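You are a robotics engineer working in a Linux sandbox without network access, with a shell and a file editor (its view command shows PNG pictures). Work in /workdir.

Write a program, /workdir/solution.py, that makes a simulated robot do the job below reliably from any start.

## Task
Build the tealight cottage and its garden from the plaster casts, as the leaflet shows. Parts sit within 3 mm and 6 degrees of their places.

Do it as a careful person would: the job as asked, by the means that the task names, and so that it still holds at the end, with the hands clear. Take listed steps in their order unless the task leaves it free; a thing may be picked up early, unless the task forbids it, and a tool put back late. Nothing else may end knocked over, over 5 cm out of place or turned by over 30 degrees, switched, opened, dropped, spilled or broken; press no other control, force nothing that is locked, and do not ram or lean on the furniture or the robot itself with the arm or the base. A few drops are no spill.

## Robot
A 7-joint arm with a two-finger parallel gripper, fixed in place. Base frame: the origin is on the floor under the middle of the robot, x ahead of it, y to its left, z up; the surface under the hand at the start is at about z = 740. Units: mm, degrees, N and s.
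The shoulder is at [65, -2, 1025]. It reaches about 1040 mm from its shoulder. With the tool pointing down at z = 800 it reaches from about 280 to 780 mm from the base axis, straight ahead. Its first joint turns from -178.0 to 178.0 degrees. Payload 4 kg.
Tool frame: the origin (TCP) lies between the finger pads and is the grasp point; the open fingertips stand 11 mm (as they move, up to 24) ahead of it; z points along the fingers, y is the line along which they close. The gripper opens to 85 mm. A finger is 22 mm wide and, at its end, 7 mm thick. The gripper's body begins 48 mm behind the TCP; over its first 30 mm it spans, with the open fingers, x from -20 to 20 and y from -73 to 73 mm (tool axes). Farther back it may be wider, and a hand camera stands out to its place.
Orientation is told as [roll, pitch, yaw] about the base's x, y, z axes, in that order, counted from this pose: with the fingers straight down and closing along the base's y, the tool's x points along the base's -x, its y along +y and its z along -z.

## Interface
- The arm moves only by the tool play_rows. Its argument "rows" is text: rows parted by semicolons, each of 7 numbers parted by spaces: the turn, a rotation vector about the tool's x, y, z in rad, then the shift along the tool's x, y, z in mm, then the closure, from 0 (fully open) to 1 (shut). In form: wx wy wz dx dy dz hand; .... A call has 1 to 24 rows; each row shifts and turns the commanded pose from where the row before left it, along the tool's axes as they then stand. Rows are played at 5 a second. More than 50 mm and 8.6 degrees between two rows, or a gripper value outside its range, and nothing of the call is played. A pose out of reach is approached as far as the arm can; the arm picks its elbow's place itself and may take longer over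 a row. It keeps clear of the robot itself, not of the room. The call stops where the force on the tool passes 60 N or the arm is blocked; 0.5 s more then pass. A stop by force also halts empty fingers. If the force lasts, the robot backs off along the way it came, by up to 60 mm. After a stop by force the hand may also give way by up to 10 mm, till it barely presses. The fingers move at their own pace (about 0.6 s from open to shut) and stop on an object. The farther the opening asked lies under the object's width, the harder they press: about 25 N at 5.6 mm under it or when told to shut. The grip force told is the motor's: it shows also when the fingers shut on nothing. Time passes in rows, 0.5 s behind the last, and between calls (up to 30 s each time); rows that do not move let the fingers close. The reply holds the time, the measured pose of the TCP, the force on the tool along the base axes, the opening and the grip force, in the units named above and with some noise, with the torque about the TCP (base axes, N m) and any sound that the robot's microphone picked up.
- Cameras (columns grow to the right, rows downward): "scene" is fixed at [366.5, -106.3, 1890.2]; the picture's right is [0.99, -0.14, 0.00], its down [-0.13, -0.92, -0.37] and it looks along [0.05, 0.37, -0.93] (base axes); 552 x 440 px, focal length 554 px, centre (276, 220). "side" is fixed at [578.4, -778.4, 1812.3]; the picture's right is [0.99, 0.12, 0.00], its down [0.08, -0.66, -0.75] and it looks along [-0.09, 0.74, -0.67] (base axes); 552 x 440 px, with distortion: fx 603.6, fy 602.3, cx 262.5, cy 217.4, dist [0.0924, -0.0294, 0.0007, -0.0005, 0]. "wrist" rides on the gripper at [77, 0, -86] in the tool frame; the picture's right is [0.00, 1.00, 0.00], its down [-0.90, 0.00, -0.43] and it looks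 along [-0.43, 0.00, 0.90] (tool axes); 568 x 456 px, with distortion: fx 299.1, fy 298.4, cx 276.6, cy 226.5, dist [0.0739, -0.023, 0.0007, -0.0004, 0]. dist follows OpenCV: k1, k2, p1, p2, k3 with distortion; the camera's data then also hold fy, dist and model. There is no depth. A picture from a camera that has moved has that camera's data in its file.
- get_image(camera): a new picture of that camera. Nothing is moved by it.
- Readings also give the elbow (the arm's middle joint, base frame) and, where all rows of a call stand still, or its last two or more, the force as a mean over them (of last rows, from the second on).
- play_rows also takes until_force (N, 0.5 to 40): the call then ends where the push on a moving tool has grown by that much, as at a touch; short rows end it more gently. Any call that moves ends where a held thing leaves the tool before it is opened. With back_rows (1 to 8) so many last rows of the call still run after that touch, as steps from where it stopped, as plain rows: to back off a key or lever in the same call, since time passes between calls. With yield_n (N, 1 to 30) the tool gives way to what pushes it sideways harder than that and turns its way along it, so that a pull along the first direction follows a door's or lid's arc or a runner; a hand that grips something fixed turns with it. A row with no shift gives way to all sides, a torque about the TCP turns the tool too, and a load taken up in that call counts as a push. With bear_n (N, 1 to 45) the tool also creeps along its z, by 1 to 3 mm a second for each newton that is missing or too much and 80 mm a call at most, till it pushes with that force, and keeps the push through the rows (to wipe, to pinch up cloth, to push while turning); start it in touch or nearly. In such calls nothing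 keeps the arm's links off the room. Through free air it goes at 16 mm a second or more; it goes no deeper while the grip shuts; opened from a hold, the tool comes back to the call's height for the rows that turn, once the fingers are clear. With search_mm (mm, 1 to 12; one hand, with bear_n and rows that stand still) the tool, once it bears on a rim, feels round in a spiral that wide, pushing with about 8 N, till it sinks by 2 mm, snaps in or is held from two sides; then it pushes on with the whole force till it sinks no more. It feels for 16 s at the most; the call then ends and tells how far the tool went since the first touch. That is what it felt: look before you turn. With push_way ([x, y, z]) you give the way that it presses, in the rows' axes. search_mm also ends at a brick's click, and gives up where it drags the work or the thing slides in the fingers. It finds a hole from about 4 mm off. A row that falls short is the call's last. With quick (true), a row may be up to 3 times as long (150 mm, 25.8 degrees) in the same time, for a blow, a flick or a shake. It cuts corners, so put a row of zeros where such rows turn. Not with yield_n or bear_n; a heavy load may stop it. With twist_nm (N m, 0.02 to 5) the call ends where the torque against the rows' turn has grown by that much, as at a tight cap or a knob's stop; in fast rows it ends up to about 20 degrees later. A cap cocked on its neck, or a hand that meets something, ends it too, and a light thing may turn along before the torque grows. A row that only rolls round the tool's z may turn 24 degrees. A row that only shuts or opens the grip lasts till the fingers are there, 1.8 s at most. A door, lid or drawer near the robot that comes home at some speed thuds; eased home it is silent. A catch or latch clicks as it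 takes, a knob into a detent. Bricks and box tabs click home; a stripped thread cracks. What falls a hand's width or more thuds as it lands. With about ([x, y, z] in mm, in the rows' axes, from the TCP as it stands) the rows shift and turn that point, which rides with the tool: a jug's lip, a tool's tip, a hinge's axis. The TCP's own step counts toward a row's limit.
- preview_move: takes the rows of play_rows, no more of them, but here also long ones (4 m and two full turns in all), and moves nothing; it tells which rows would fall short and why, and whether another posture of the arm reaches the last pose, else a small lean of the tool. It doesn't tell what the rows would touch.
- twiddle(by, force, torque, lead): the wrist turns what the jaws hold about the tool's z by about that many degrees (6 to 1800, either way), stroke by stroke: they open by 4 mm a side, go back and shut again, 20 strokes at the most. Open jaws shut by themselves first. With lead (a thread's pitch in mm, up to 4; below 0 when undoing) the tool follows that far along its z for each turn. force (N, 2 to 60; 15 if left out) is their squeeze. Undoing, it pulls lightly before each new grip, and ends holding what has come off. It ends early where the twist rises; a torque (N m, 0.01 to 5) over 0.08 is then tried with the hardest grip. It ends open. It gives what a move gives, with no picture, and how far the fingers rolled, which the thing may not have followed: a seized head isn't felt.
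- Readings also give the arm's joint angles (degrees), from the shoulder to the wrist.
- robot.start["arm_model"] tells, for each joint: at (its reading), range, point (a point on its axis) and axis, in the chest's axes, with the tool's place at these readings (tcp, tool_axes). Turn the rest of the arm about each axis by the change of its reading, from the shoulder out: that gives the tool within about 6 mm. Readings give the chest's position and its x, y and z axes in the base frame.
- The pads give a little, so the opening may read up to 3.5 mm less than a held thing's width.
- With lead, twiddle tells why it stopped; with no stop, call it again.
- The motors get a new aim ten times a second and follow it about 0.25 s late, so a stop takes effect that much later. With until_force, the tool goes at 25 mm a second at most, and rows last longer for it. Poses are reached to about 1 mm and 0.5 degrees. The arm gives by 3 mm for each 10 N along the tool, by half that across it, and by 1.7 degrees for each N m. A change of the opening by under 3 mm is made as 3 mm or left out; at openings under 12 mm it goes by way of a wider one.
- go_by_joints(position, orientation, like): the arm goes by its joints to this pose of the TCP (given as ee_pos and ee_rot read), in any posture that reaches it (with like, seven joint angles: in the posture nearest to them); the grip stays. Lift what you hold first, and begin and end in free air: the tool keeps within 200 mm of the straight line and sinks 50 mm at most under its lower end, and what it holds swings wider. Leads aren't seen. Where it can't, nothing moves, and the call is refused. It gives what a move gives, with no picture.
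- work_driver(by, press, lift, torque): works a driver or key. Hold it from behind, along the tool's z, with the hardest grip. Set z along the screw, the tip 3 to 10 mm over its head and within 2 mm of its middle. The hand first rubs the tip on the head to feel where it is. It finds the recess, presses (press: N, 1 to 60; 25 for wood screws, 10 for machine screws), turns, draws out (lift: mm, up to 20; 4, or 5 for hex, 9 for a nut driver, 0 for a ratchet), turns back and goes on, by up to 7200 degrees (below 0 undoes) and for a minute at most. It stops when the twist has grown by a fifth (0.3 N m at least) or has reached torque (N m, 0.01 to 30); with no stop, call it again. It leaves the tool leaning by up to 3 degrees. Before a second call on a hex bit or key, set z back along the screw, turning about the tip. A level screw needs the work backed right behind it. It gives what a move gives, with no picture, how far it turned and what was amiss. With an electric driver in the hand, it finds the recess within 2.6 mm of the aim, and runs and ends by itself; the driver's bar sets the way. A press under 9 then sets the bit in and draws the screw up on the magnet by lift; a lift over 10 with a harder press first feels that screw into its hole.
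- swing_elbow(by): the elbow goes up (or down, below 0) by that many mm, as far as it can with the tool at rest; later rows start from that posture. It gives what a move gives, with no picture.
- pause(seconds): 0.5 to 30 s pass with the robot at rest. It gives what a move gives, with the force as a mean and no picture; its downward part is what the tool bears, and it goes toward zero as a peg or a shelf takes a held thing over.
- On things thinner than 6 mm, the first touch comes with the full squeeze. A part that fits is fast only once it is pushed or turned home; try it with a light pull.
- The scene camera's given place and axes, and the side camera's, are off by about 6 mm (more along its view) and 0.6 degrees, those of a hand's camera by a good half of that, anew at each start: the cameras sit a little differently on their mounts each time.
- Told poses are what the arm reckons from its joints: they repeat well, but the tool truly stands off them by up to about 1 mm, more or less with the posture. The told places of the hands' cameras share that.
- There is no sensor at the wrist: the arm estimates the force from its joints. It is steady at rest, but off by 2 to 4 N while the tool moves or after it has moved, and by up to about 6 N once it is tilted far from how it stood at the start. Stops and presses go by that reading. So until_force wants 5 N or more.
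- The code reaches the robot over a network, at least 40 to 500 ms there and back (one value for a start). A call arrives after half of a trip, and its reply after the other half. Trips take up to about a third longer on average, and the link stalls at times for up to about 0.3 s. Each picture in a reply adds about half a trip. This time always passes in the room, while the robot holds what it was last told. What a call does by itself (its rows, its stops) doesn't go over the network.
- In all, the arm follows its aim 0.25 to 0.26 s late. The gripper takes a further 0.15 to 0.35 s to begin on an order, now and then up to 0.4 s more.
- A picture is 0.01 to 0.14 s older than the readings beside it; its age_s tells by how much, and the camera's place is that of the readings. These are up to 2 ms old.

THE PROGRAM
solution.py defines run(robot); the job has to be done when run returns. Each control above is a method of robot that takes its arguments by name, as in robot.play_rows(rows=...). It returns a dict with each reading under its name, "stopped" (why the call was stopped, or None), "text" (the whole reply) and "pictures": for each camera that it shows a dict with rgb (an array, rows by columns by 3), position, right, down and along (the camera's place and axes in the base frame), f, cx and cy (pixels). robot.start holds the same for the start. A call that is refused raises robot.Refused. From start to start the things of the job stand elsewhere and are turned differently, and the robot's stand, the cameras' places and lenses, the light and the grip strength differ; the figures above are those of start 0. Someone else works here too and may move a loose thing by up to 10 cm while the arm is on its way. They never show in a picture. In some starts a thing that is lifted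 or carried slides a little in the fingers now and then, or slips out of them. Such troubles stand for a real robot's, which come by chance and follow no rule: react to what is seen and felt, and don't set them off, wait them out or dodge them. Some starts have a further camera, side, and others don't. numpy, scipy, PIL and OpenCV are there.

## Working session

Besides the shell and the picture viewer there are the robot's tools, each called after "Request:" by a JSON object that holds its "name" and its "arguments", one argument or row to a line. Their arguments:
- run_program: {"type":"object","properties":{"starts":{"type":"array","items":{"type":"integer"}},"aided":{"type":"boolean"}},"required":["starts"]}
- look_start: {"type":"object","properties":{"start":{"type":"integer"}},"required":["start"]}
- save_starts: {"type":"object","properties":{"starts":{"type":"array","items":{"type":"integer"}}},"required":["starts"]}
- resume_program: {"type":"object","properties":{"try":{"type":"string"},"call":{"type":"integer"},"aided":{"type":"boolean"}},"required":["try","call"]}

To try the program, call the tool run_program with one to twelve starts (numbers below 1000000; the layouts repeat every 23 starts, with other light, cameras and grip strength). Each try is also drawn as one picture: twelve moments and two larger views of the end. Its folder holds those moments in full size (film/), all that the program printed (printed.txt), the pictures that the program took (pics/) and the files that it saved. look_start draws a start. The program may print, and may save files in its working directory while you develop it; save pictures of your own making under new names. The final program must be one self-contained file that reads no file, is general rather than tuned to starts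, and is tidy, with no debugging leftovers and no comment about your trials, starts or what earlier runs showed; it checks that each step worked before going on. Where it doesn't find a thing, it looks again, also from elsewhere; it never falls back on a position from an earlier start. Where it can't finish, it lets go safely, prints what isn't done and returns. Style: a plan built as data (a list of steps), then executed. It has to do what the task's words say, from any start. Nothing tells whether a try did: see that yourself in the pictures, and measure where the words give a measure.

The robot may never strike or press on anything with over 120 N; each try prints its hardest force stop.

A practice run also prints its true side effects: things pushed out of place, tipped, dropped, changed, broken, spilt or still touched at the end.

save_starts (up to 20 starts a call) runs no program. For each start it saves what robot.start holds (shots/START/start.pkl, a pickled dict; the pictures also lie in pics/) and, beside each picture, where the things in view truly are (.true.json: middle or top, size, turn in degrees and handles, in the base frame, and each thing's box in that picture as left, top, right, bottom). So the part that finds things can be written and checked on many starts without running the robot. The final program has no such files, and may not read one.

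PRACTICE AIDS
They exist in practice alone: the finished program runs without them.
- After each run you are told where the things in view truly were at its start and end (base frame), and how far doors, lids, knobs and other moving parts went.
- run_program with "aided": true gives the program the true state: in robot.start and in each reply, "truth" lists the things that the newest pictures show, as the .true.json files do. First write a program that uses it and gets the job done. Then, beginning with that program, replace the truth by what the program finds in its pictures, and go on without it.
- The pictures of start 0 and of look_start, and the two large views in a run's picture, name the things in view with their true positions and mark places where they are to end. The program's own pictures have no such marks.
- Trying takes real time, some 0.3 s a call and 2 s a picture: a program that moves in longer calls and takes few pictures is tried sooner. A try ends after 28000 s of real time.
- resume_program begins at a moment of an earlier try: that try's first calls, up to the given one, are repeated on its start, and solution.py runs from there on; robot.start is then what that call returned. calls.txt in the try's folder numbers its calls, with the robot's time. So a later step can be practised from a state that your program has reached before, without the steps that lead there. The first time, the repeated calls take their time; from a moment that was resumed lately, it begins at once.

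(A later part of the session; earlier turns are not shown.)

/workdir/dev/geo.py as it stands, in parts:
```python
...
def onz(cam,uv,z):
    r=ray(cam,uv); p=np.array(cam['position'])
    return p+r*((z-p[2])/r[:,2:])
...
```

View /workdir/view/b.png

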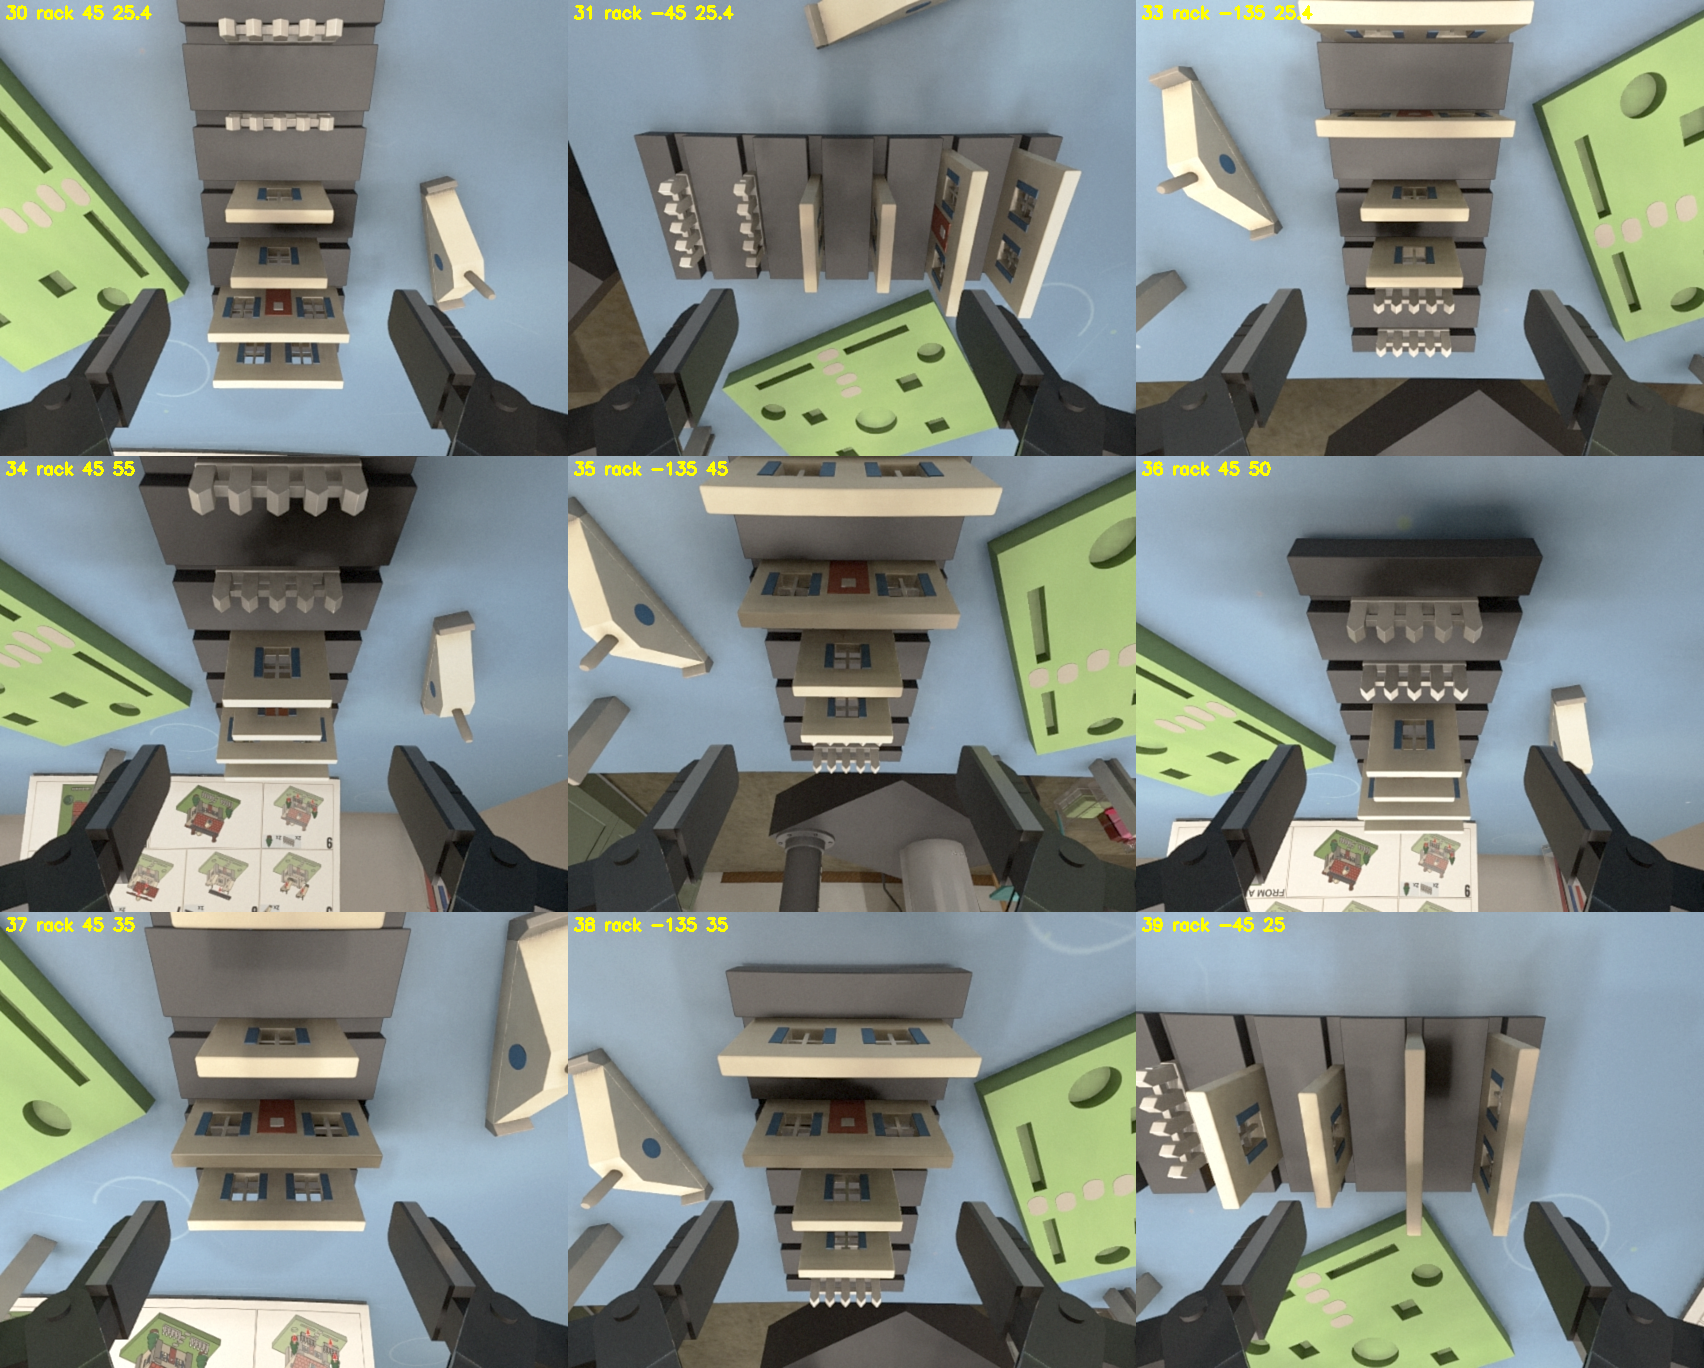

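View /workdir/view/a.png

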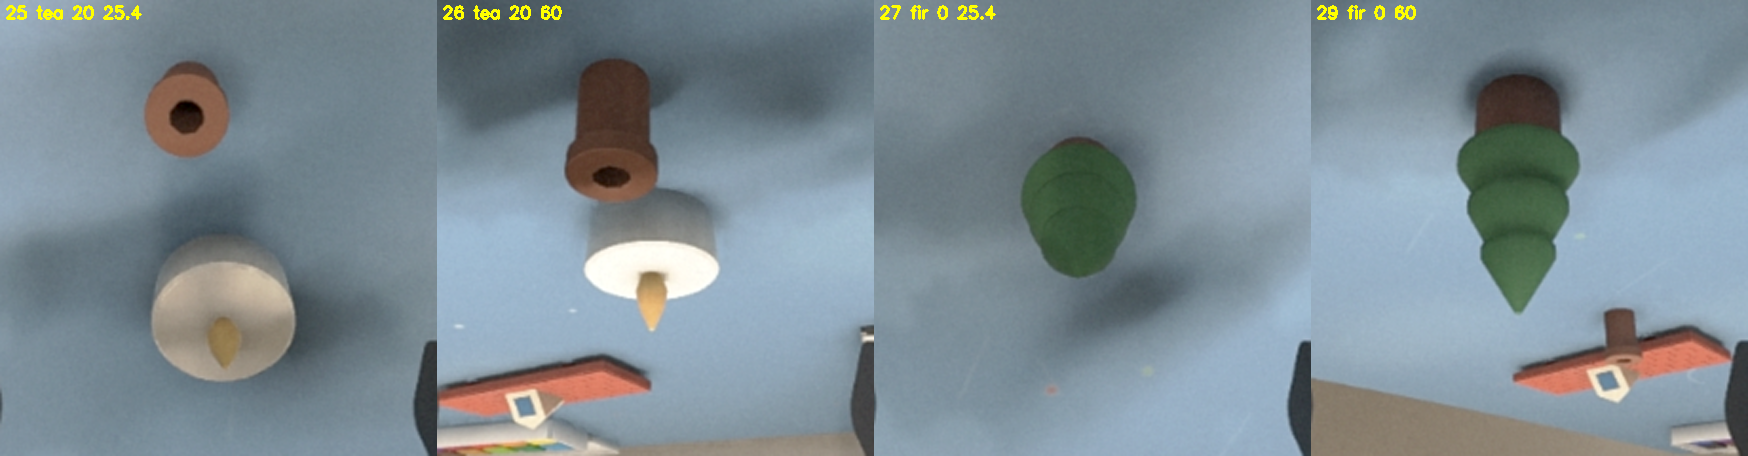

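```bash
cd /workdir; mkdir -p src; cat > src/a_geom.py <<'E'
# ---------------------------------------------------------------- geometry

UP = np.array([0.0, 0.0, 1.0])
TOOL_DOWN = np.diag([-1.0, 1.0, -1.0])


def unit(v):
    v = np.asarray(v, float)
    return v / np.maximum(np.linalg.norm(v, axis=-1, keepdims=True), 1e-12)


def wrap(angle, period=360.0):
    return (angle + period / 2) % period - period / 2


def pose(position=(0, 0, 0), rotation=None):
    T = np.eye(4)
    T[:3, 3] = position
    if rotation is not None:
        T[:3, :3] = rotation
    return T


def spin(vector):
    """The rotation matrix of a rotation vector in degrees."""
    return cv2.Rodrigues(np.radians(np.asarray(vector, float)))[0]


def shift(x=0.0, y=0.0, z=0.0):
    return pose((x, y, z))


def turn(x=0.0, y=0.0, z=0.0):
    return pose(rotation=spin((x, y, z)))


def flat(x, y, z, yaw):
    return pose((x, y, z), spin((0, 0, yaw)))


def inv(T):
    return pose(-T[:3, :3].T @ T[:3, 3], T[:3, :3].T)


def apply(T, points):
    return np.asarray(points, float) @ T[:3, :3].T + T[:3, 3]


def nudge(d):
    """The small motion of six numbers: a shift in mm, then a rotation vector in degrees."""
    return pose(d[:3], spin(d[3:6]))


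def offset(A, B):
    """The six numbers d with B = A @ nudge(d)."""
    D = inv(A) @ B
    return np.r_[D[:3, 3], Rotation.from_matrix(D[:3, :3]).as_rotvec(degrees=True)]


def heading(v):
    return float(np.degrees(np.arctan2(v[1], v[0])))


def lean(T):
    """Degrees between a frame's z and the vertical."""
    return float(np.degrees(np.arccos(np.clip(T[2, 2], -1, 1))))


class Solid:
    """The convex hull of some points: material, or with hole=True a cavity inside one other solid."""

    def __init__(self, points, hole=False, paint=None):
        self.points = np.asarray(points, float)
        self.hole, self.paint = hole, paint
        self.hull = ConvexHull(self.points)
        equations = self.hull.equations
        self.planes = equations[np.unique(np.round(equations, 3) + 0.0, axis=0, return_index=True)[1]]

    def moved(self, T):
        return Solid(apply(T, self.points), self.hole, self.paint)

    def edges(self):
        """Yields each edge's ends and the normals of the two faces that meet there."""
        hull = self.hull
        for i, corners in enumerate(hull.simplices):
            for k, j in enumerate(hull.neighbors[i]):
                n1, n2 = hull.equations[i, :3], hull.equations[j, :3]
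                if j > i and n1 @ n2 < 0.9999:
                    a, b = sorted(np.delete(corners, k))
                    yield self.points[a], self.points[b], n1, n2

    def depth(self, points):
        """How far points lie inside; below zero outside."""
        return -(points @ self.planes[:, :3].T + self.planes[:, 3]).max(axis=-1)

    def chord(self, eye, points):
        """The share of each line from the eye to a point that runs through the solid."""
        start = self.planes[:, :3] @ eye + self.planes[:, 3]
        rate = (points - eye) @ self.planes[:, :3].T
        rate[np.abs(rate) < 1e-9] = 1e-9
        t = -start / rate
        enter = np.where(rate < 0, t, 0).max(axis=1).clip(0, 1)
        leave = np.where(rate > 0, t, 1).min(axis=1).clip(0, 1)
        return np.maximum(leave - enter, 0)


def span(v):
    return (-v / 2, v / 2) if np.isscalar(v) else v


def box(x, y, z, **kind):
    """Each argument is a range, or a width about zero."""
    return Solid([(a, b, c) for a in span(x) for b in span(y) for c in span(z)], **kind)


def lathe(profile, x=0.0, y=0.0, sides=24, **kind):
    """A convex body of revolution from (radius, height) pairs."""
    angles = np.arange(sides) * 2 * np.pi / sides
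    grow = 2 / (1 + np.cos(np.pi / sides))
    return Solid([(x + grow * r * np.cos(a), y + grow * r * np.sin(a), z) for r, z in profile for a in angles], **kind)


def prism(outline, x, **kind):
    """A convex outline in y and z, drawn out along x."""
    return Solid([(a, b, c) for a in span(x) for b, c in outline], **kind)


class Shape:
    """A body made of solids, with points along all of its creases and outlines."""

    def __init__(self, solids, step=2.0):
        self.solids = solids
        self.material = [s for s in solids if not s.hole]
        self.corners = np.vstack([s.points for s in self.material])
        self.centre = (self.corners.min(0) + self.corners.max(0)) / 2
        self.radius = np.linalg.norm(self.corners - self.centre, axis=1).max()
        self.step = step

    def inside(self, points):
        return sum((s.depth(points) > 0) * (-1 if s.hole else 1) for s in self.solids) > 0

    @cached_property
    def marks(self):
        """Edge points, their tangents, the normals beside them, and whether they are creases."""
        rows = []
        for solid in self.solids:
            for a, b, n1, n2 in solid.edges():
                length = np.linalg.norm(b - a)
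                count = max(1, int(length / self.step))
                if length > 0.3:
                    rows += [np.r_[a + (b - a) * (i + 0.5) / count, (b - a) / length, n1, n2] for i in range(count)]
        rows = np.array(rows)
        points, tangents, n1, n2 = np.split(rows, 4, axis=1)
        angles = (np.arange(24) + 0.5) * np.pi / 12
        ring = np.cos(angles)[:, None, None] * n1 + np.sin(angles)[:, None, None] * np.cross(tangents, n1)
        filled = self.inside(points + 0.1 * ring).sum(axis=0)
        crease = (n1 * n2).sum(1) < np.cos(np.radians(24))
        keep = (filled > 0) & (filled < 24) & ((filled != 12) | ~crease)
        keep[np.setdiff1d(np.arange(len(rows)), np.unique(np.round(points, 2) + 0.0, axis=0, return_index=True)[1])] = False
        return points[keep], tangents[keep], n1[keep], n2[keep], crease[keep]

    def hides(self, eye, points):
        """Which points the body hides from the eye (all in its own frame)."""
        reach = np.linalg.norm(points - eye, axis=1)
        along = np.clip((points - eye) @ (self.centre - eye) / reach ** 2, 0, 1)
        near = np.linalg.norm(eye + along[:, None] * (points - eye) - self.centre, axis=1) < self.radius + 1
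        hidden = np.zeros(len(points), bool)
        if near.any():
            through = sum(s.chord(eye, points[near]) * (-1 if s.hole else 1) for s in self.solids)
            hidden[near] = through * reach[near] > 0.2
        return hidden

    def seen_from(self, eye):
        """The edge points and tangents that show from an eye in the body's frame."""
        points, tangents, n1, n2, crease = self.marks
        sight = eye - points
        shown = crease | ((n1 * sight).sum(1) * (n2 * sight).sum(1) < 0)
        points, tangents = points[shown], tangents[shown]
        free = ~self.hides(eye, points)
        return points[free], tangents[free]
E
cat > src/b_view.py <<'E'
# ---------------------------------------------------------------- pictures

class View:
    """One picture with its camera. `told` is the camera's pose as reported, `T` as calibrated."""

    def __init__(self, picture, correction=np.eye(4)):
        self.rgb = np.asarray(picture["rgb"])
        axes = np.array([picture["right"], picture["down"], picture["along"]], float).T
        self.told = pose(picture["position"], Rotation.from_matrix(axes).as_matrix())
        self.T = self.told @ correction
        self.focal = np.array([picture["f"], picture.get("fy", picture["f"])], float)
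        self.middle = np.array([picture["cx"], picture["cy"]], float) + PIXEL_ORIGIN
        self.dist = np.array(picture.get("dist", np.zeros(5)), float)
        self.size = np.array(self.rgb.shape[1::-1])
        self.screens = []

    @property
    def eye(self):
        return self.T[:3, 3]

    def pixels(self, local):
        """Pixels of points in the camera's frame."""
        k1, k2, p1, p2, k3 = self.dist
        z = np.maximum(local[..., 2], 1e-3)
        x, y = np.clip(local[..., 0] / z, -1.6, 1.6), np.clip(local[..., 1] / z, -1.6, 1.6)
        r2 = x * x + y * y
        radial = 1 + r2 * (k1 + r2 * (k2 + r2 * k3))
        u = x * radial + 2 * p1 * x * y + p2 * (r2 + 2 * x * x)
        v = y * radial + p1 * (r2 + 2 * y * y) + 2 * p2 * x * y
        return np.stack([u, v], axis=-1) * self.focal + self.middle

    def project(self, points):
        return self.pixels(apply(inv(self.T), points))

    def within(self, pixels, margin=0):
        return ((pixels >= margin) & (pixels <= self.size - 1 - margin)).all(axis=-1)

    def rays(self, pixels):
        plain = (np.asarray(pixels, float).reshape(-1, 1, 2) - self.middle) / self.focal
        plain = cv2.undistortPoints(plain, np.eye(3), self.dist).reshape(-1, 2)
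        return np.c_[plain, np.ones(len(plain))] @ self.T[:3, :3].T

    def on_level(self, pixels, z):
        rays = self.rays(pixels)
        return self.eye + rays * ((z - self.eye[2]) / np.minimum(rays[:, 2:], -1e-3))

    @cached_property
    def tones(self):
        """Brightness and two colour differences, as floats."""
        return cv2.cvtColor(self.rgb.astype(np.float32), cv2.COLOR_RGB2YCrCb)

    def sample(self, image, pixels, how=cv2.INTER_LINEAR):
        grid = pixels.reshape(-1, pixels.shape[-2], 2).astype(np.float32)
        values = cv2.remap(image, grid[..., 0], grid[..., 1], how, borderMode=cv2.BORDER_REPLICATE)
        return values.reshape(pixels.shape[:-1] + image.shape[2:])

    def edges_of(self, shape, T, others=()):
        """A placed shape's visible edge points (own frame), with their pixels and normals in the picture."""
        points, tangents = shape.seen_from(apply(inv(T), self.eye))
        world = apply(T, points)
        pixels = self.project(world)
        way = self.project(world + 0.2 * tangents @ T[:3, :3].T) - pixels
        keep = self.within(pixels, 4) & (apply(inv(self.T), world)[:, 2] > 20)
        normals = unit(way)[:, ::-1] * (1, -1)
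        for other, place in list(others) + self.screens:
            if keep.any():
                back = inv(place)
                keep[keep] = ~other.hides(apply(back, self.eye), apply(back, world[keep]))
        weights = np.minimum(np.linalg.norm(way, axis=1) / 0.2 * shape.step / 3, 1)
        return points[keep], pixels[keep], normals[keep], weights[keep]

    def find_edges(self, pixels, normals, reach):
        """Looks along the normals for steps in the picture: their distances and strengths."""
        steps = np.arange(-reach - 1, reach + 1.01, 0.5)
        across = pixels[:, None] + steps[:, None] * normals[:, None]
        along = (normals[:, ::-1] * (1, -1))[:, None]
        profile = sum(self.sample(self.tones, across + k * along, cv2.INTER_CUBIC) for k in (-1.3, 0, 1.3)) / 3
        slope = (profile[:, 3:] + profile[:, 2:-1] - profile[:, 1:-2] - profile[:, :-3]) / 2
        strength = np.sqrt(slope[..., 0] ** 2 + CHROMA_WEIGHT * (slope[..., 1:] ** 2).sum(-1))
        places = (steps[1:-2] + steps[2:-1]) / 2
        left, mid, right = strength[:, :-2], strength[:, 1:-1], strength[:, 2:]
        merit = np.sqrt(mid) * ((mid >= left) & (mid > right)) * np.exp(-0.5 * (places[1:-1] / (0.6 * reach)) ** 2)
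        rows, best = np.arange(len(pixels)), merit.argmax(axis=1)
        a, b, c = left[rows, best], mid[rows, best], right[rows, best]
        found = places[1:-1][best] + 0.25 * (a - c) / np.minimum(a - 2 * b + c, -1e-6)
        return np.clip(found, -reach, reach), b * (merit[rows, best] > 0)


def crowded(pixels, normals, gap=2.6):
    """Marks edge points that have another edge running close beside them in the picture."""
    marks = np.zeros(len(pixels), bool)
    i, j = cKDTree(pixels).query_pairs(5.0, output_type="ndarray").T
    apart = np.abs(((pixels[j] - pixels[i]) * normals[i]).sum(1))
    sideways = np.abs(((pixels[j] - pixels[i]) * normals[i][:, ::-1] * (1, -1)).sum(1))
    close = (np.abs((normals[i] * normals[j]).sum(1)) > 0.9) & (apart > 0.35 + 0.2 * sideways) & (apart < gap)
    marks[i[close]] = marks[j[close]] = True
    return marks


Fit = namedtuple("Fit", "values support spread error")


def fit_edges(scenes, sigmas, start=None, reaches=(6, 4, 2.5, 2, 2)):
    """Finds the numbers that lay the models' edges on those of the pictures.

    scenes(values) lists (view, camera pose, shape, pose, other bodies); sigmas tell how far each
    number is expected to lie from zero. The result also holds the share of the edges that were met,
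    their scatter in pixels and each number's standard error.
    """
    sigmas = np.asarray(sigmas, float)
    free = np.flatnonzero(sigmas > 0)
    values = np.zeros(len(sigmas)) if start is None else np.array(start, float)
    error = sigmas.copy()
    for reach in reaches:
        targets = []
        for view, camera, shape, T, others in scenes(values):
            view.T = camera
            points, pixels, normals, weights = view.edges_of(shape, T, others)
            if len(points):
                weights = weights * np.where(crowded(pixels, normals), 0.1, 1)
                found, strength = view.find_edges(pixels, normals, reach)
                clear = strength ** 2 / (strength ** 2 + EDGE_FLOOR ** 2)
                targets.append((points, normals, (pixels * normals).sum(1) + found, weights, clear))
            else:
                targets.append((points, normals, weights, weights, weights))
        weights, clear = (np.concatenate([t[k] for t in targets]) for k in (3, 4))
        if weights.sum() < 5:
            return Fit(values, 0.0, 9.0, sigmas)

        def misses(trial):
            return np.concatenate([(view.pixels(apply(inv(camera) @ T, t[0])) * t[1]).sum(1) - t[2]
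                                   for (view, camera, _, T, _), t in zip(scenes(trial), targets)])

        miss = misses(values)
        slopes = np.stack([(misses(values + 0.01 * np.eye(len(values))[k]) - miss) / 0.01 for k in free], axis=1)
        step = np.zeros(len(free))
        for scale in np.geomspace(reach / 2, reach / 6, 6):
            trust = weights * clear / (1 + ((miss + slopes @ step) / scale) ** 2) ** 2 / EDGE_SIGMA ** 2
            normal = slopes.T @ (slopes * trust[:, None]) + np.diag(sigmas[free] ** -2.0)
            step = -np.linalg.solve(normal, slopes.T @ (trust * miss) + values[free] / sigmas[free] ** 2)
        values[free] += step
        miss = miss + slopes @ step
        error[free] = np.sqrt(np.diag(np.linalg.inv(normal)))
    met = weights * clear * (np.abs(miss) < 0.8)
    return Fit(values, float(met.sum() / weights.sum()), float(np.sqrt((met * miss ** 2).sum() / max(met.sum(), 1e-6))), error)
E
cat > src/0_head.py <<'E'
import itertools
from collections import namedtuple
from functools import cached_property

import cv2
import numpy as np
from scipy.spatial import ConvexHull, cKDTree
from scipy.spatial.transform import Rotation

PIXEL_ORIGIN = -0.5
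CHROMA_WEIGHT = 1.5
EDGE_FLOOR = 3.0
EDGE_SIGMA = 1.0
E
cat > dev/lib.py <<'E'
import glob,pickle,os,sys
for _f in sorted(glob.glob('/workdir/src/*.py')):
    exec(compile(open(_f).read(),_f,'exec'))
def overlay(view,items,crop=None,sc=3,gamma=0.75):
    im=np.clip((view.rgb[:,:,::-1]/255.)**gamma*255,0,255).astype('uint8')
    allp=[view.edges_of(s,T,o)[1] for s,T,o in items]
    if crop is None:
        P=np.vstack(allp) if sum(len(p) for p in allp) else np.array([[0,0],view.size]); lo=np.maximum(P.min(0)-12,0).astype(int); hi=np.minimum(P.max(0)+12,view.size).astype(int); crop=(*lo,*hi)
    x0,y0,x1,y1=crop
    im=cv2.resize(im[y0:y1,x0:x1],None,fx=sc,fy=sc,interpolation=cv2.INTER_CUBIC)
    for p in allp:
        for u in ((p-[x0,y0]+0.5)*sc-0.5): cv2.circle(im,(int(round(u[0]*16)),int(round(u[1]*16))),16,(0,0,255),-1,cv2.LINE_AA,4)
    return im
def tile(ims,n,path='/workdir/view/a.png'):
    rows=[]
    for i in range(0,len(ims),n):
        r=ims[i:i+n];h=max(x.shape[0] for x in r)
        rows.append(np.hstack([cv2.copyMakeBorder(x,0,h-x.shape[0],0,2,0) for x in r]))
    w=max(r.shape[1] for r in rows)
    cv2.imwrite(path,np.vstack([cv2.copyMakeBorder(r,0,2,0,w-r.shape[1],0) for r in rows]))
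E
cat > dev/cal0.py <<'E'
exec(open('/workdir/dev/lib.py').read())
np.set_printoptions(precision=2,suppress=True,linewidth=150)
log=pickle.load(open('runs/004_start0/log.pkl','rb'))
def base(d):
    S=[box(d['L'],d['W'],(0,16))]
    for sx in (-1,1):
        for y in (d['y0'],d['y1']):
            S.append(box((sx*d['px']-d['s']/2,sx*d['px']+d['s']/2),(y-d['s']/2,y+d['s']/2),(16-d['sd'],16),hole=True))
        S.append(lathe([(d['fr'],16-d['fd']),(d['fr'],16)],sx*d['fx'],d['fy'],hole=True))
        S.append(box((sx*d['gx']-d['gl']/2,sx*d['gx']+d['gl']/2),(d['gy']-d['gw']/2,d['gy']+d['gw']/2),(16-d['gd'],16),hole=True))
    S.append(lathe([(d['tr'],16-d['td']),(d['tr'],16)],0,d['ty'],hole=True))
    return Shape(S)
D=dict(L=200,W=162,px=48,y0=-9,y1=55,s=19,sd=10,fr=11.5,fd=8,fx=78.5,fy=-33,gx=44.5,gl=57,gy=-66.5,gw=8,gd=8,tr=19.5,td=5,ty=23)
def dimfit(make,D,freed,obs,T0,psig,corr,csig=np.zeros(6),iters=(4,2.5,2,2,2),persig=0.3,verbose=True):
    """joint fit of dims, pose, hand-eye and small per-view shifts"""
    D=dict(D);n=len(obs);x=np.zeros(12+6*n)
    sig=np.r_[psig,csig,np.tile([persig]*3+[persig/8]*3,n)]
    for reach in iters:
        sh=make(D)
        def cams(x): return [v.told@corr@nudge(x[6:12])@nudge(x[12+6*i:18+6*i]) for i,v in enumerate(obs)]
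        T=T0@nudge(x[:6]);tg=[]
        alt={k:make({**D,k:D[k]+0.02}) for k in freed}
        Jd=[]
        for v,c in zip(obs,cams(x)):
            v.T=c;pts,pix,nr,w=v.edges_of(sh,T)
            w=w*np.where(crowded(pix,nr),0.03,1);f,s=v.find_edges(pix,nr,reach);w=w*s**2/(s**2+9)
            tg.append((pts,nr,(pix*nr).sum(1)+f,w))
            cols=[]
            for k in freed:
                P,Tn=alt[k].marks[:2];d,j=cKDTree(P).query(pts)
                dd=P[j]-pts;dd-=Tn[j]*(dd*Tn[j]).sum(1)[:,None];dd[np.linalg.norm(dd,axis=1)>0.06]=0
                cols.append(((v.project(apply(T,pts+dd))-pix)*nr).sum(1)/0.02)
            Jd.append(np.array(cols).T.reshape(len(pts),len(freed)))
        def ms(x):
            T=T0@nudge(x[:6]);return np.concatenate([(v.pixels(apply(inv(c)@T,t[0]))*t[1]).sum(1)-t[2] for v,c,t in zip(obs,cams(x),tg)])
        m=ms(x);fr=np.flatnonzero(sig>0)
        J=np.hstack([np.stack([(ms(x+0.01*np.eye(len(x))[k])-m)/0.01 for k in fr],1),np.vstack(Jd)])
        w=np.concatenate([t[3] for t in tg]);pr=np.r_[sig[fr]**-2.,np.full(len(freed),0.3)];st=np.zeros(J.shape[1])
        for sc in np.geomspace(reach/2,reach/5,6):
            tr=w/(1+((m+J@st)/sc)**2)**2/0.5**2
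            N=J.T@(J*tr[:,None])+np.diag(pr);st=-np.linalg.solve(N,J.T@(tr*m)+pr*np.r_[x[fr],np.zeros(len(freed))])
        x[fr]+=st[:len(fr)]
        for k,s in zip(freed,st[len(fr):]): D[k]+=s
        r=m+J@st;ok=np.abs(r)<0.8
    err=np.sqrt(np.diag(np.linalg.inv(N)))[len(fr):]
    if verbose:
        print('support',(w*ok).sum()/w.sum(),'rms',np.sqrt((w*ok*r*r).sum()/(w*ok).sum()))
        print(' '.join('%s=%.2f(%.2f)'%(k,D[k],e) for k,e in zip(freed,err)));print('pose',x[:6],'he',x[6:12])
    for v,c in zip(obs,cams(x)): v.T=c
    return D,T0@nudge(x[:6]),corr@nudge(x[6:12]),x
FING=Shape([box((-14,14),(40,75),(-100,14)),box((-14,14),(-75,-40),(-100,14))])
def getview(i,corr=np.eye(4),log=log):
    v=View(log[i][-1],corr);r=log[i][-2]
    v.tool=pose(r['ee_pos'],Rotation.from_euler('xyz',r['ee_rot'],degrees=True).as_matrix()@TOOL_DOWN)
    v.screens=[(FING,v.T@inv(v.told)@v.tool)]
    return v
if __name__=='__main__':
    obs=[getview(i) for i in range(7)]
    for v in obs[:3]: print((inv(v.tool)@v.told).round(4)[:3].ravel().tolist())
    T0=flat(398,271,740,-106)
    D1,T,corr,x=dimfit(base,D,[],obs,T0,[5,5,0,0,0,2],np.eye(4),[4,4,4,.5,.5,.5],iters=(10,8,6,4,3))
    D1,T,corr,x=dimfit(base,D,[k for k in D if k not in 'LW'],obs,T,[5,5,0,0,0,2],corr,[4,4,4,.5,.5,.5])
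    print(x[12:].reshape(-1,6));print(T[:3,3],heading(T[:3,0]),offset(np.eye(4),corr))
    pickle.dump(corr,open('dev/corr0.pkl','wb'))
    tile([overlay(obs[i],[(base(D1),T,[])],sc=2.4) for i in (1,5)],2)
E
time python3 dev/cal0.py
```

```text
[-0.0004, -0.9025, -0.4307, 76.6329, 1.0, -0.0002, -0.0005, 0.7338, 0.0004, -0.4307, 0.9025, -86.4]
[0.0002, -0.9024, -0.431, 76.3749, 1.0, 0.0003, -0.0002, 0.0958, 0.0003, -0.431, 0.9024, -86.2674]
[-0.0005, -0.9028, -0.43, 76.7564, 1.0, -0.0008, 0.0006, -0.6361, -0.0009, -0.43, 0.9028, -86.7012]
support 0.921977161621521 rms 0.3486148176313602

pose [ 0.98 -0.32  0.    0.    0.   -0.04] he [-1.17 -3.47  4.38  0.05 -0.05 -0.28]
support 0.9921761071268211 rms 0.14764801806939518
px=47.97(0.02) y0=-8.94(0.03) y1=55.01(0.03) s=18.51(0.02) sd=8.64(0.06) fr=11.48(0.02) fd=7.66(0.09) fx=77.99(0.03) fy=-32.95(0.03) gx=44.03(0.04) gl=56.90(0.07) gy=-66.98(0.02) gw=7.70(0.03) gd=7.67(0.07) tr=19.59(0.03) td=5.72(0.10) ty=23.00(0.04)
pose [-0.03  0.21  0.    0.    0.   -0.  ] he [ 0.03  0.13 -0.07  0.02 -0.02  0.  ]
[[-0.12 -0.03 -0.04  0.04  0.01  0.  ]
 [ 0.13  0.07 -0.02 -0.03  0.02  0.03]
 [ 0.22 -0.35  0.04  0.01 -0.01 -0.02]
 [-0.12  0.01  0.06  0.04 -0.02 -0.02]
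 [ 0.03  0.19  0.08 -0.03  0.01  0.04]
 [ 0.05  0.14  0.09 -0.03 -0.02  0.  ]
 [-0.18 -0.04 -0.21  0.01  0.   -0.03]]
[397.63 270.12 740.  ] -106.0477712254023 [-1.14 -3.34  4.3   0.07 -0.07 -0.28]
real	0m10.298s
user	0m10.979s
sys	0m0.478s
```

View /workdir/view/a.png

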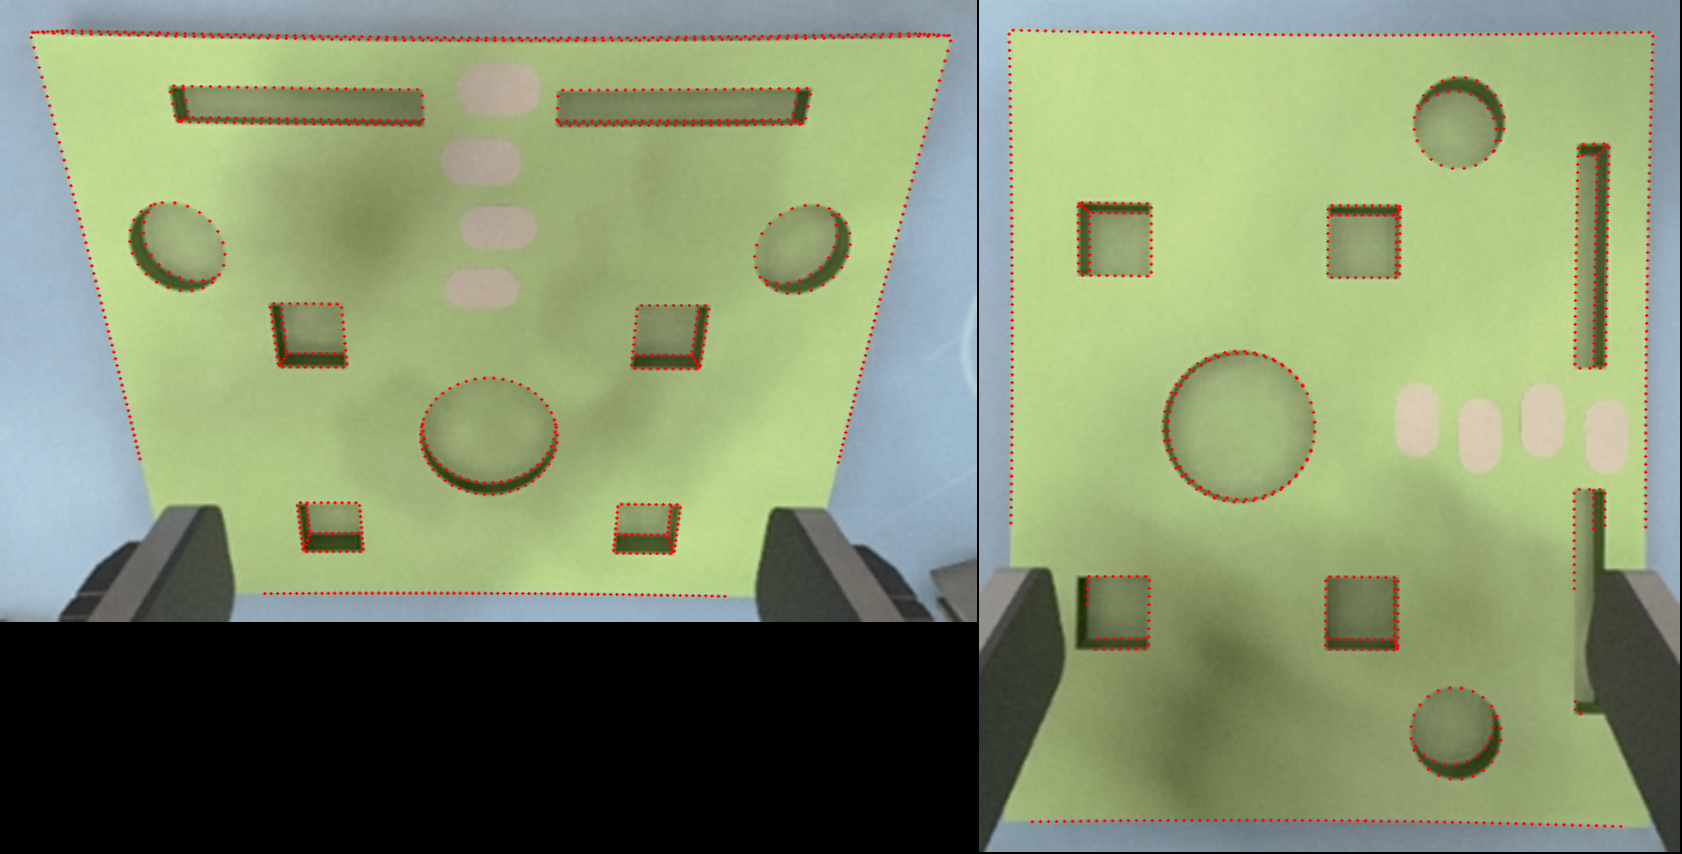

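```bash
cd /workdir; cat > dev/cal1.py <<'E'
exec(open('/workdir/dev/cal0.py').read().split("if __name__")[0])
corr=pickle.load(open('dev/corr0.pkl','rb'))
A=[];b=[]
V=[getview(i) for i in range(len(log))]
X=np.array([offset(np.eye(4),inv(v.tool)@v.told) for v in V]);print(X.mean(0),X.std(0))
M=nudge(X.mean(0));print(M.round(4))
E=np.array([(v.told@inv(M))[:3,3]-v.tool[:3,3] for v in V]);print(E.mean(0),E.std(0));print(E[:12].T)
def post(d):
    w=d['w']/2;g=d['g']
    return Shape([box(d['w'],d['w'],(0,d['h'])),box((w-d['gd'],w),g,(0,d['h']),hole=True),box(g,(w-d['gd'],w),(0,d['h']),hole=True),
      lathe([(d['r'],d['h']),(d['r'],d['h']+d['c']),(d['r2'],d['h']+d['p'])])],step=1.2)
obs=[getview(i,corr) for i in range(7,13)]
D=dict(w=18,g=8,gd=4,h=65,r=3,c=4,r2=2,p=7)
D1,T,_,x=dimfit(post,D,[],obs,flat(326,112,740,-40),[5,5,0,0,0,3],corr,iters=(8,6,4,3))
D1,T,_,x=dimfit(post,D,list(D),obs,T,[5,5,0,0,0,3],corr);print(T[:3,3],heading(T[:3,0]));print(x[12:].reshape(-1,6))
ims=[overlay(v,[(post(D1),T,[])],sc=4) for v in obs[::2]+obs[-1:]]
def gable(d):
    S=[prism([(s*y,z) for s in (-1,1) for y,z in ((d['b'],0),(d['b'],d['e']),(d['t'],d['h']))],d['w']),
       lathe([(d['r'],d['h']),(d['r'],d['c']),(d['r2'],d['p'])])]
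    for s in (-1,1):
        S.append(prism([(s*d['b'],0),(s*d['b'],d['e']),(s*d['y1'],d['z1']),(s*d['y2'],d['z2']),(s*d['y3'],0)],d['w']))
    return Shape(S,step=1.5)
D=dict(w=18,b=45,e=7.5,t=9,h=37,r=3,c=55,r2=2,p=59,y1=49,z1=13,y2=53,z2=9.5,y3=51)
obs=[getview(i,corr) for i in range(13,18)]
D1,T,_,x=dimfit(gable,D,[],obs,flat(-9,564,740,-60),[5,5,0,0,0,3],corr,iters=(8,6,4))
D1,T,_,x=dimfit(gable,D,list(D),obs,T,[5,5,0,0,0,3],corr,iters=(8,6,4,3,2,2));print(T[:3,3],heading(T[:3,0]));print(x[12:].reshape(-1,6))
ims2=[overlay(v,[(gable(D1),T,[])],sc=3.5) for v in obs[3:]]
tile(ims,4,'view/b.png');tile(ims2,2)
E
time python3 dev/cal1.py; python3 -c "
import cv2,numpy as np
a=cv2.imread('view/a.png');b=cv2.imread('view/b.png');w=max(a.shape[1],b.shape[1])
cv2.imwrite('view/a.png',np.vstack([cv2.copyMakeBorder(x,0,0,0,w-x.shape[1],0) for x in (a,b)]))"
```

```text
[ 76.59  -0.1  -86.45 -19.99 -19.98  88.38] [0.32 0.37 0.19 0.04 0.03 0.03]
[[  0.    -0.9   -0.43  76.59]
 [  1.     0.     0.    -0.1 ]
 [ -0.    -0.43   0.9  -86.45]
 [  0.     0.     0.     1.  ]]
[ 0.38 -0.1   0.03] [0.19 0.18 0.17]
[[ 0.72  0.33  0.44  0.39  0.3   0.3   0.19  0.3   0.41  0.42  0.73  0.16]
 [-0.22  0.08 -0.31 -0.43 -0.05 -0.56 -0.07 -0.19 -0.4  -0.34  0.04 -0.22]
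 [-0.   -0.11  0.24  0.18  0.09 -0.04 -0.23  0.11  0.08 -0.06 -0.05  0.37]]
support 0.9260804548346961 rms 0.3682195096174243

pose [ 0.41 -0.4   0.    0.    0.   -0.13] he [0. 0. 0. 0. 0. 0.]
support 0.9502567356415083 rms 0.285446029245087
w=17.76(0.03) g=8.18(0.08) gd=3.85(0.05) h=64.45(0.11) r=2.86(0.04) c=4.68(0.14) r2=1.74(0.04) p=7.27(0.06)
pose [-0.18 -0.01  0.    0.    0.   -0.07] he [0. 0. 0. 0. 0. 0.]
[325.91 111.54 740.  ] -40.202019377200735
[[ 0.08 -0.11 -0.06  0.01  0.01  0.  ]
 [ 0.08  0.13  0.06  0.    0.   -0.  ]
 [ 0.16 -0.29  0.06  0.02  0.01  0.  ]
 [ 0.1  -0.22 -0.09  0.02  0.01  0.  ]
 [-0.25 -0.49 -0.11  0.02 -0.01  0.  ]
 [ 0.19 -0.61 -0.03  0.02  0.01  0.01]]
support 0.7671323208016427 rms 0.3576090227735103

pose [1.24 0.31 0.   0.   0.   0.08] he [0. 0. 0. 0. 0. 0.]
support 0.9805123824292437 rms 0.22067057681983437
w=18.03(0.03) b=45.96(0.05) e=7.47(0.07) t=8.52(0.04) h=36.70(0.06) r=2.95(0.02) c=56.05(0.23) r2=1.77(0.03) p=59.02(0.08) y1=50.32(0.06) z1=12.59(0.10) y2=53.13(0.06) z2=10.24(0.12) y3=52.56(0.13)
pose [-0.15  0.06  0.    0.    0.    0.04] he [0. 0. 0. 0. 0. 0.]
[ -8.13 563.23 740.  ] -59.8773456671105
[[ 0.16 -0.21  0.05  0.01  0.02 -0.01]
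 [ 0.15  0.04 -0.02  0.    0.01  0.01]
 [-0.09 -0.15 -0.07  0.01 -0.01  0.  ]
 [-0.08 -0.33  0.02  0.03 -0.01 -0.01]
 [ 0.25 -0.26 -0.13  0.01  0.02  0.03]]
real	0m7.027s
user	0m8.378s
sys	0m0.195s
```

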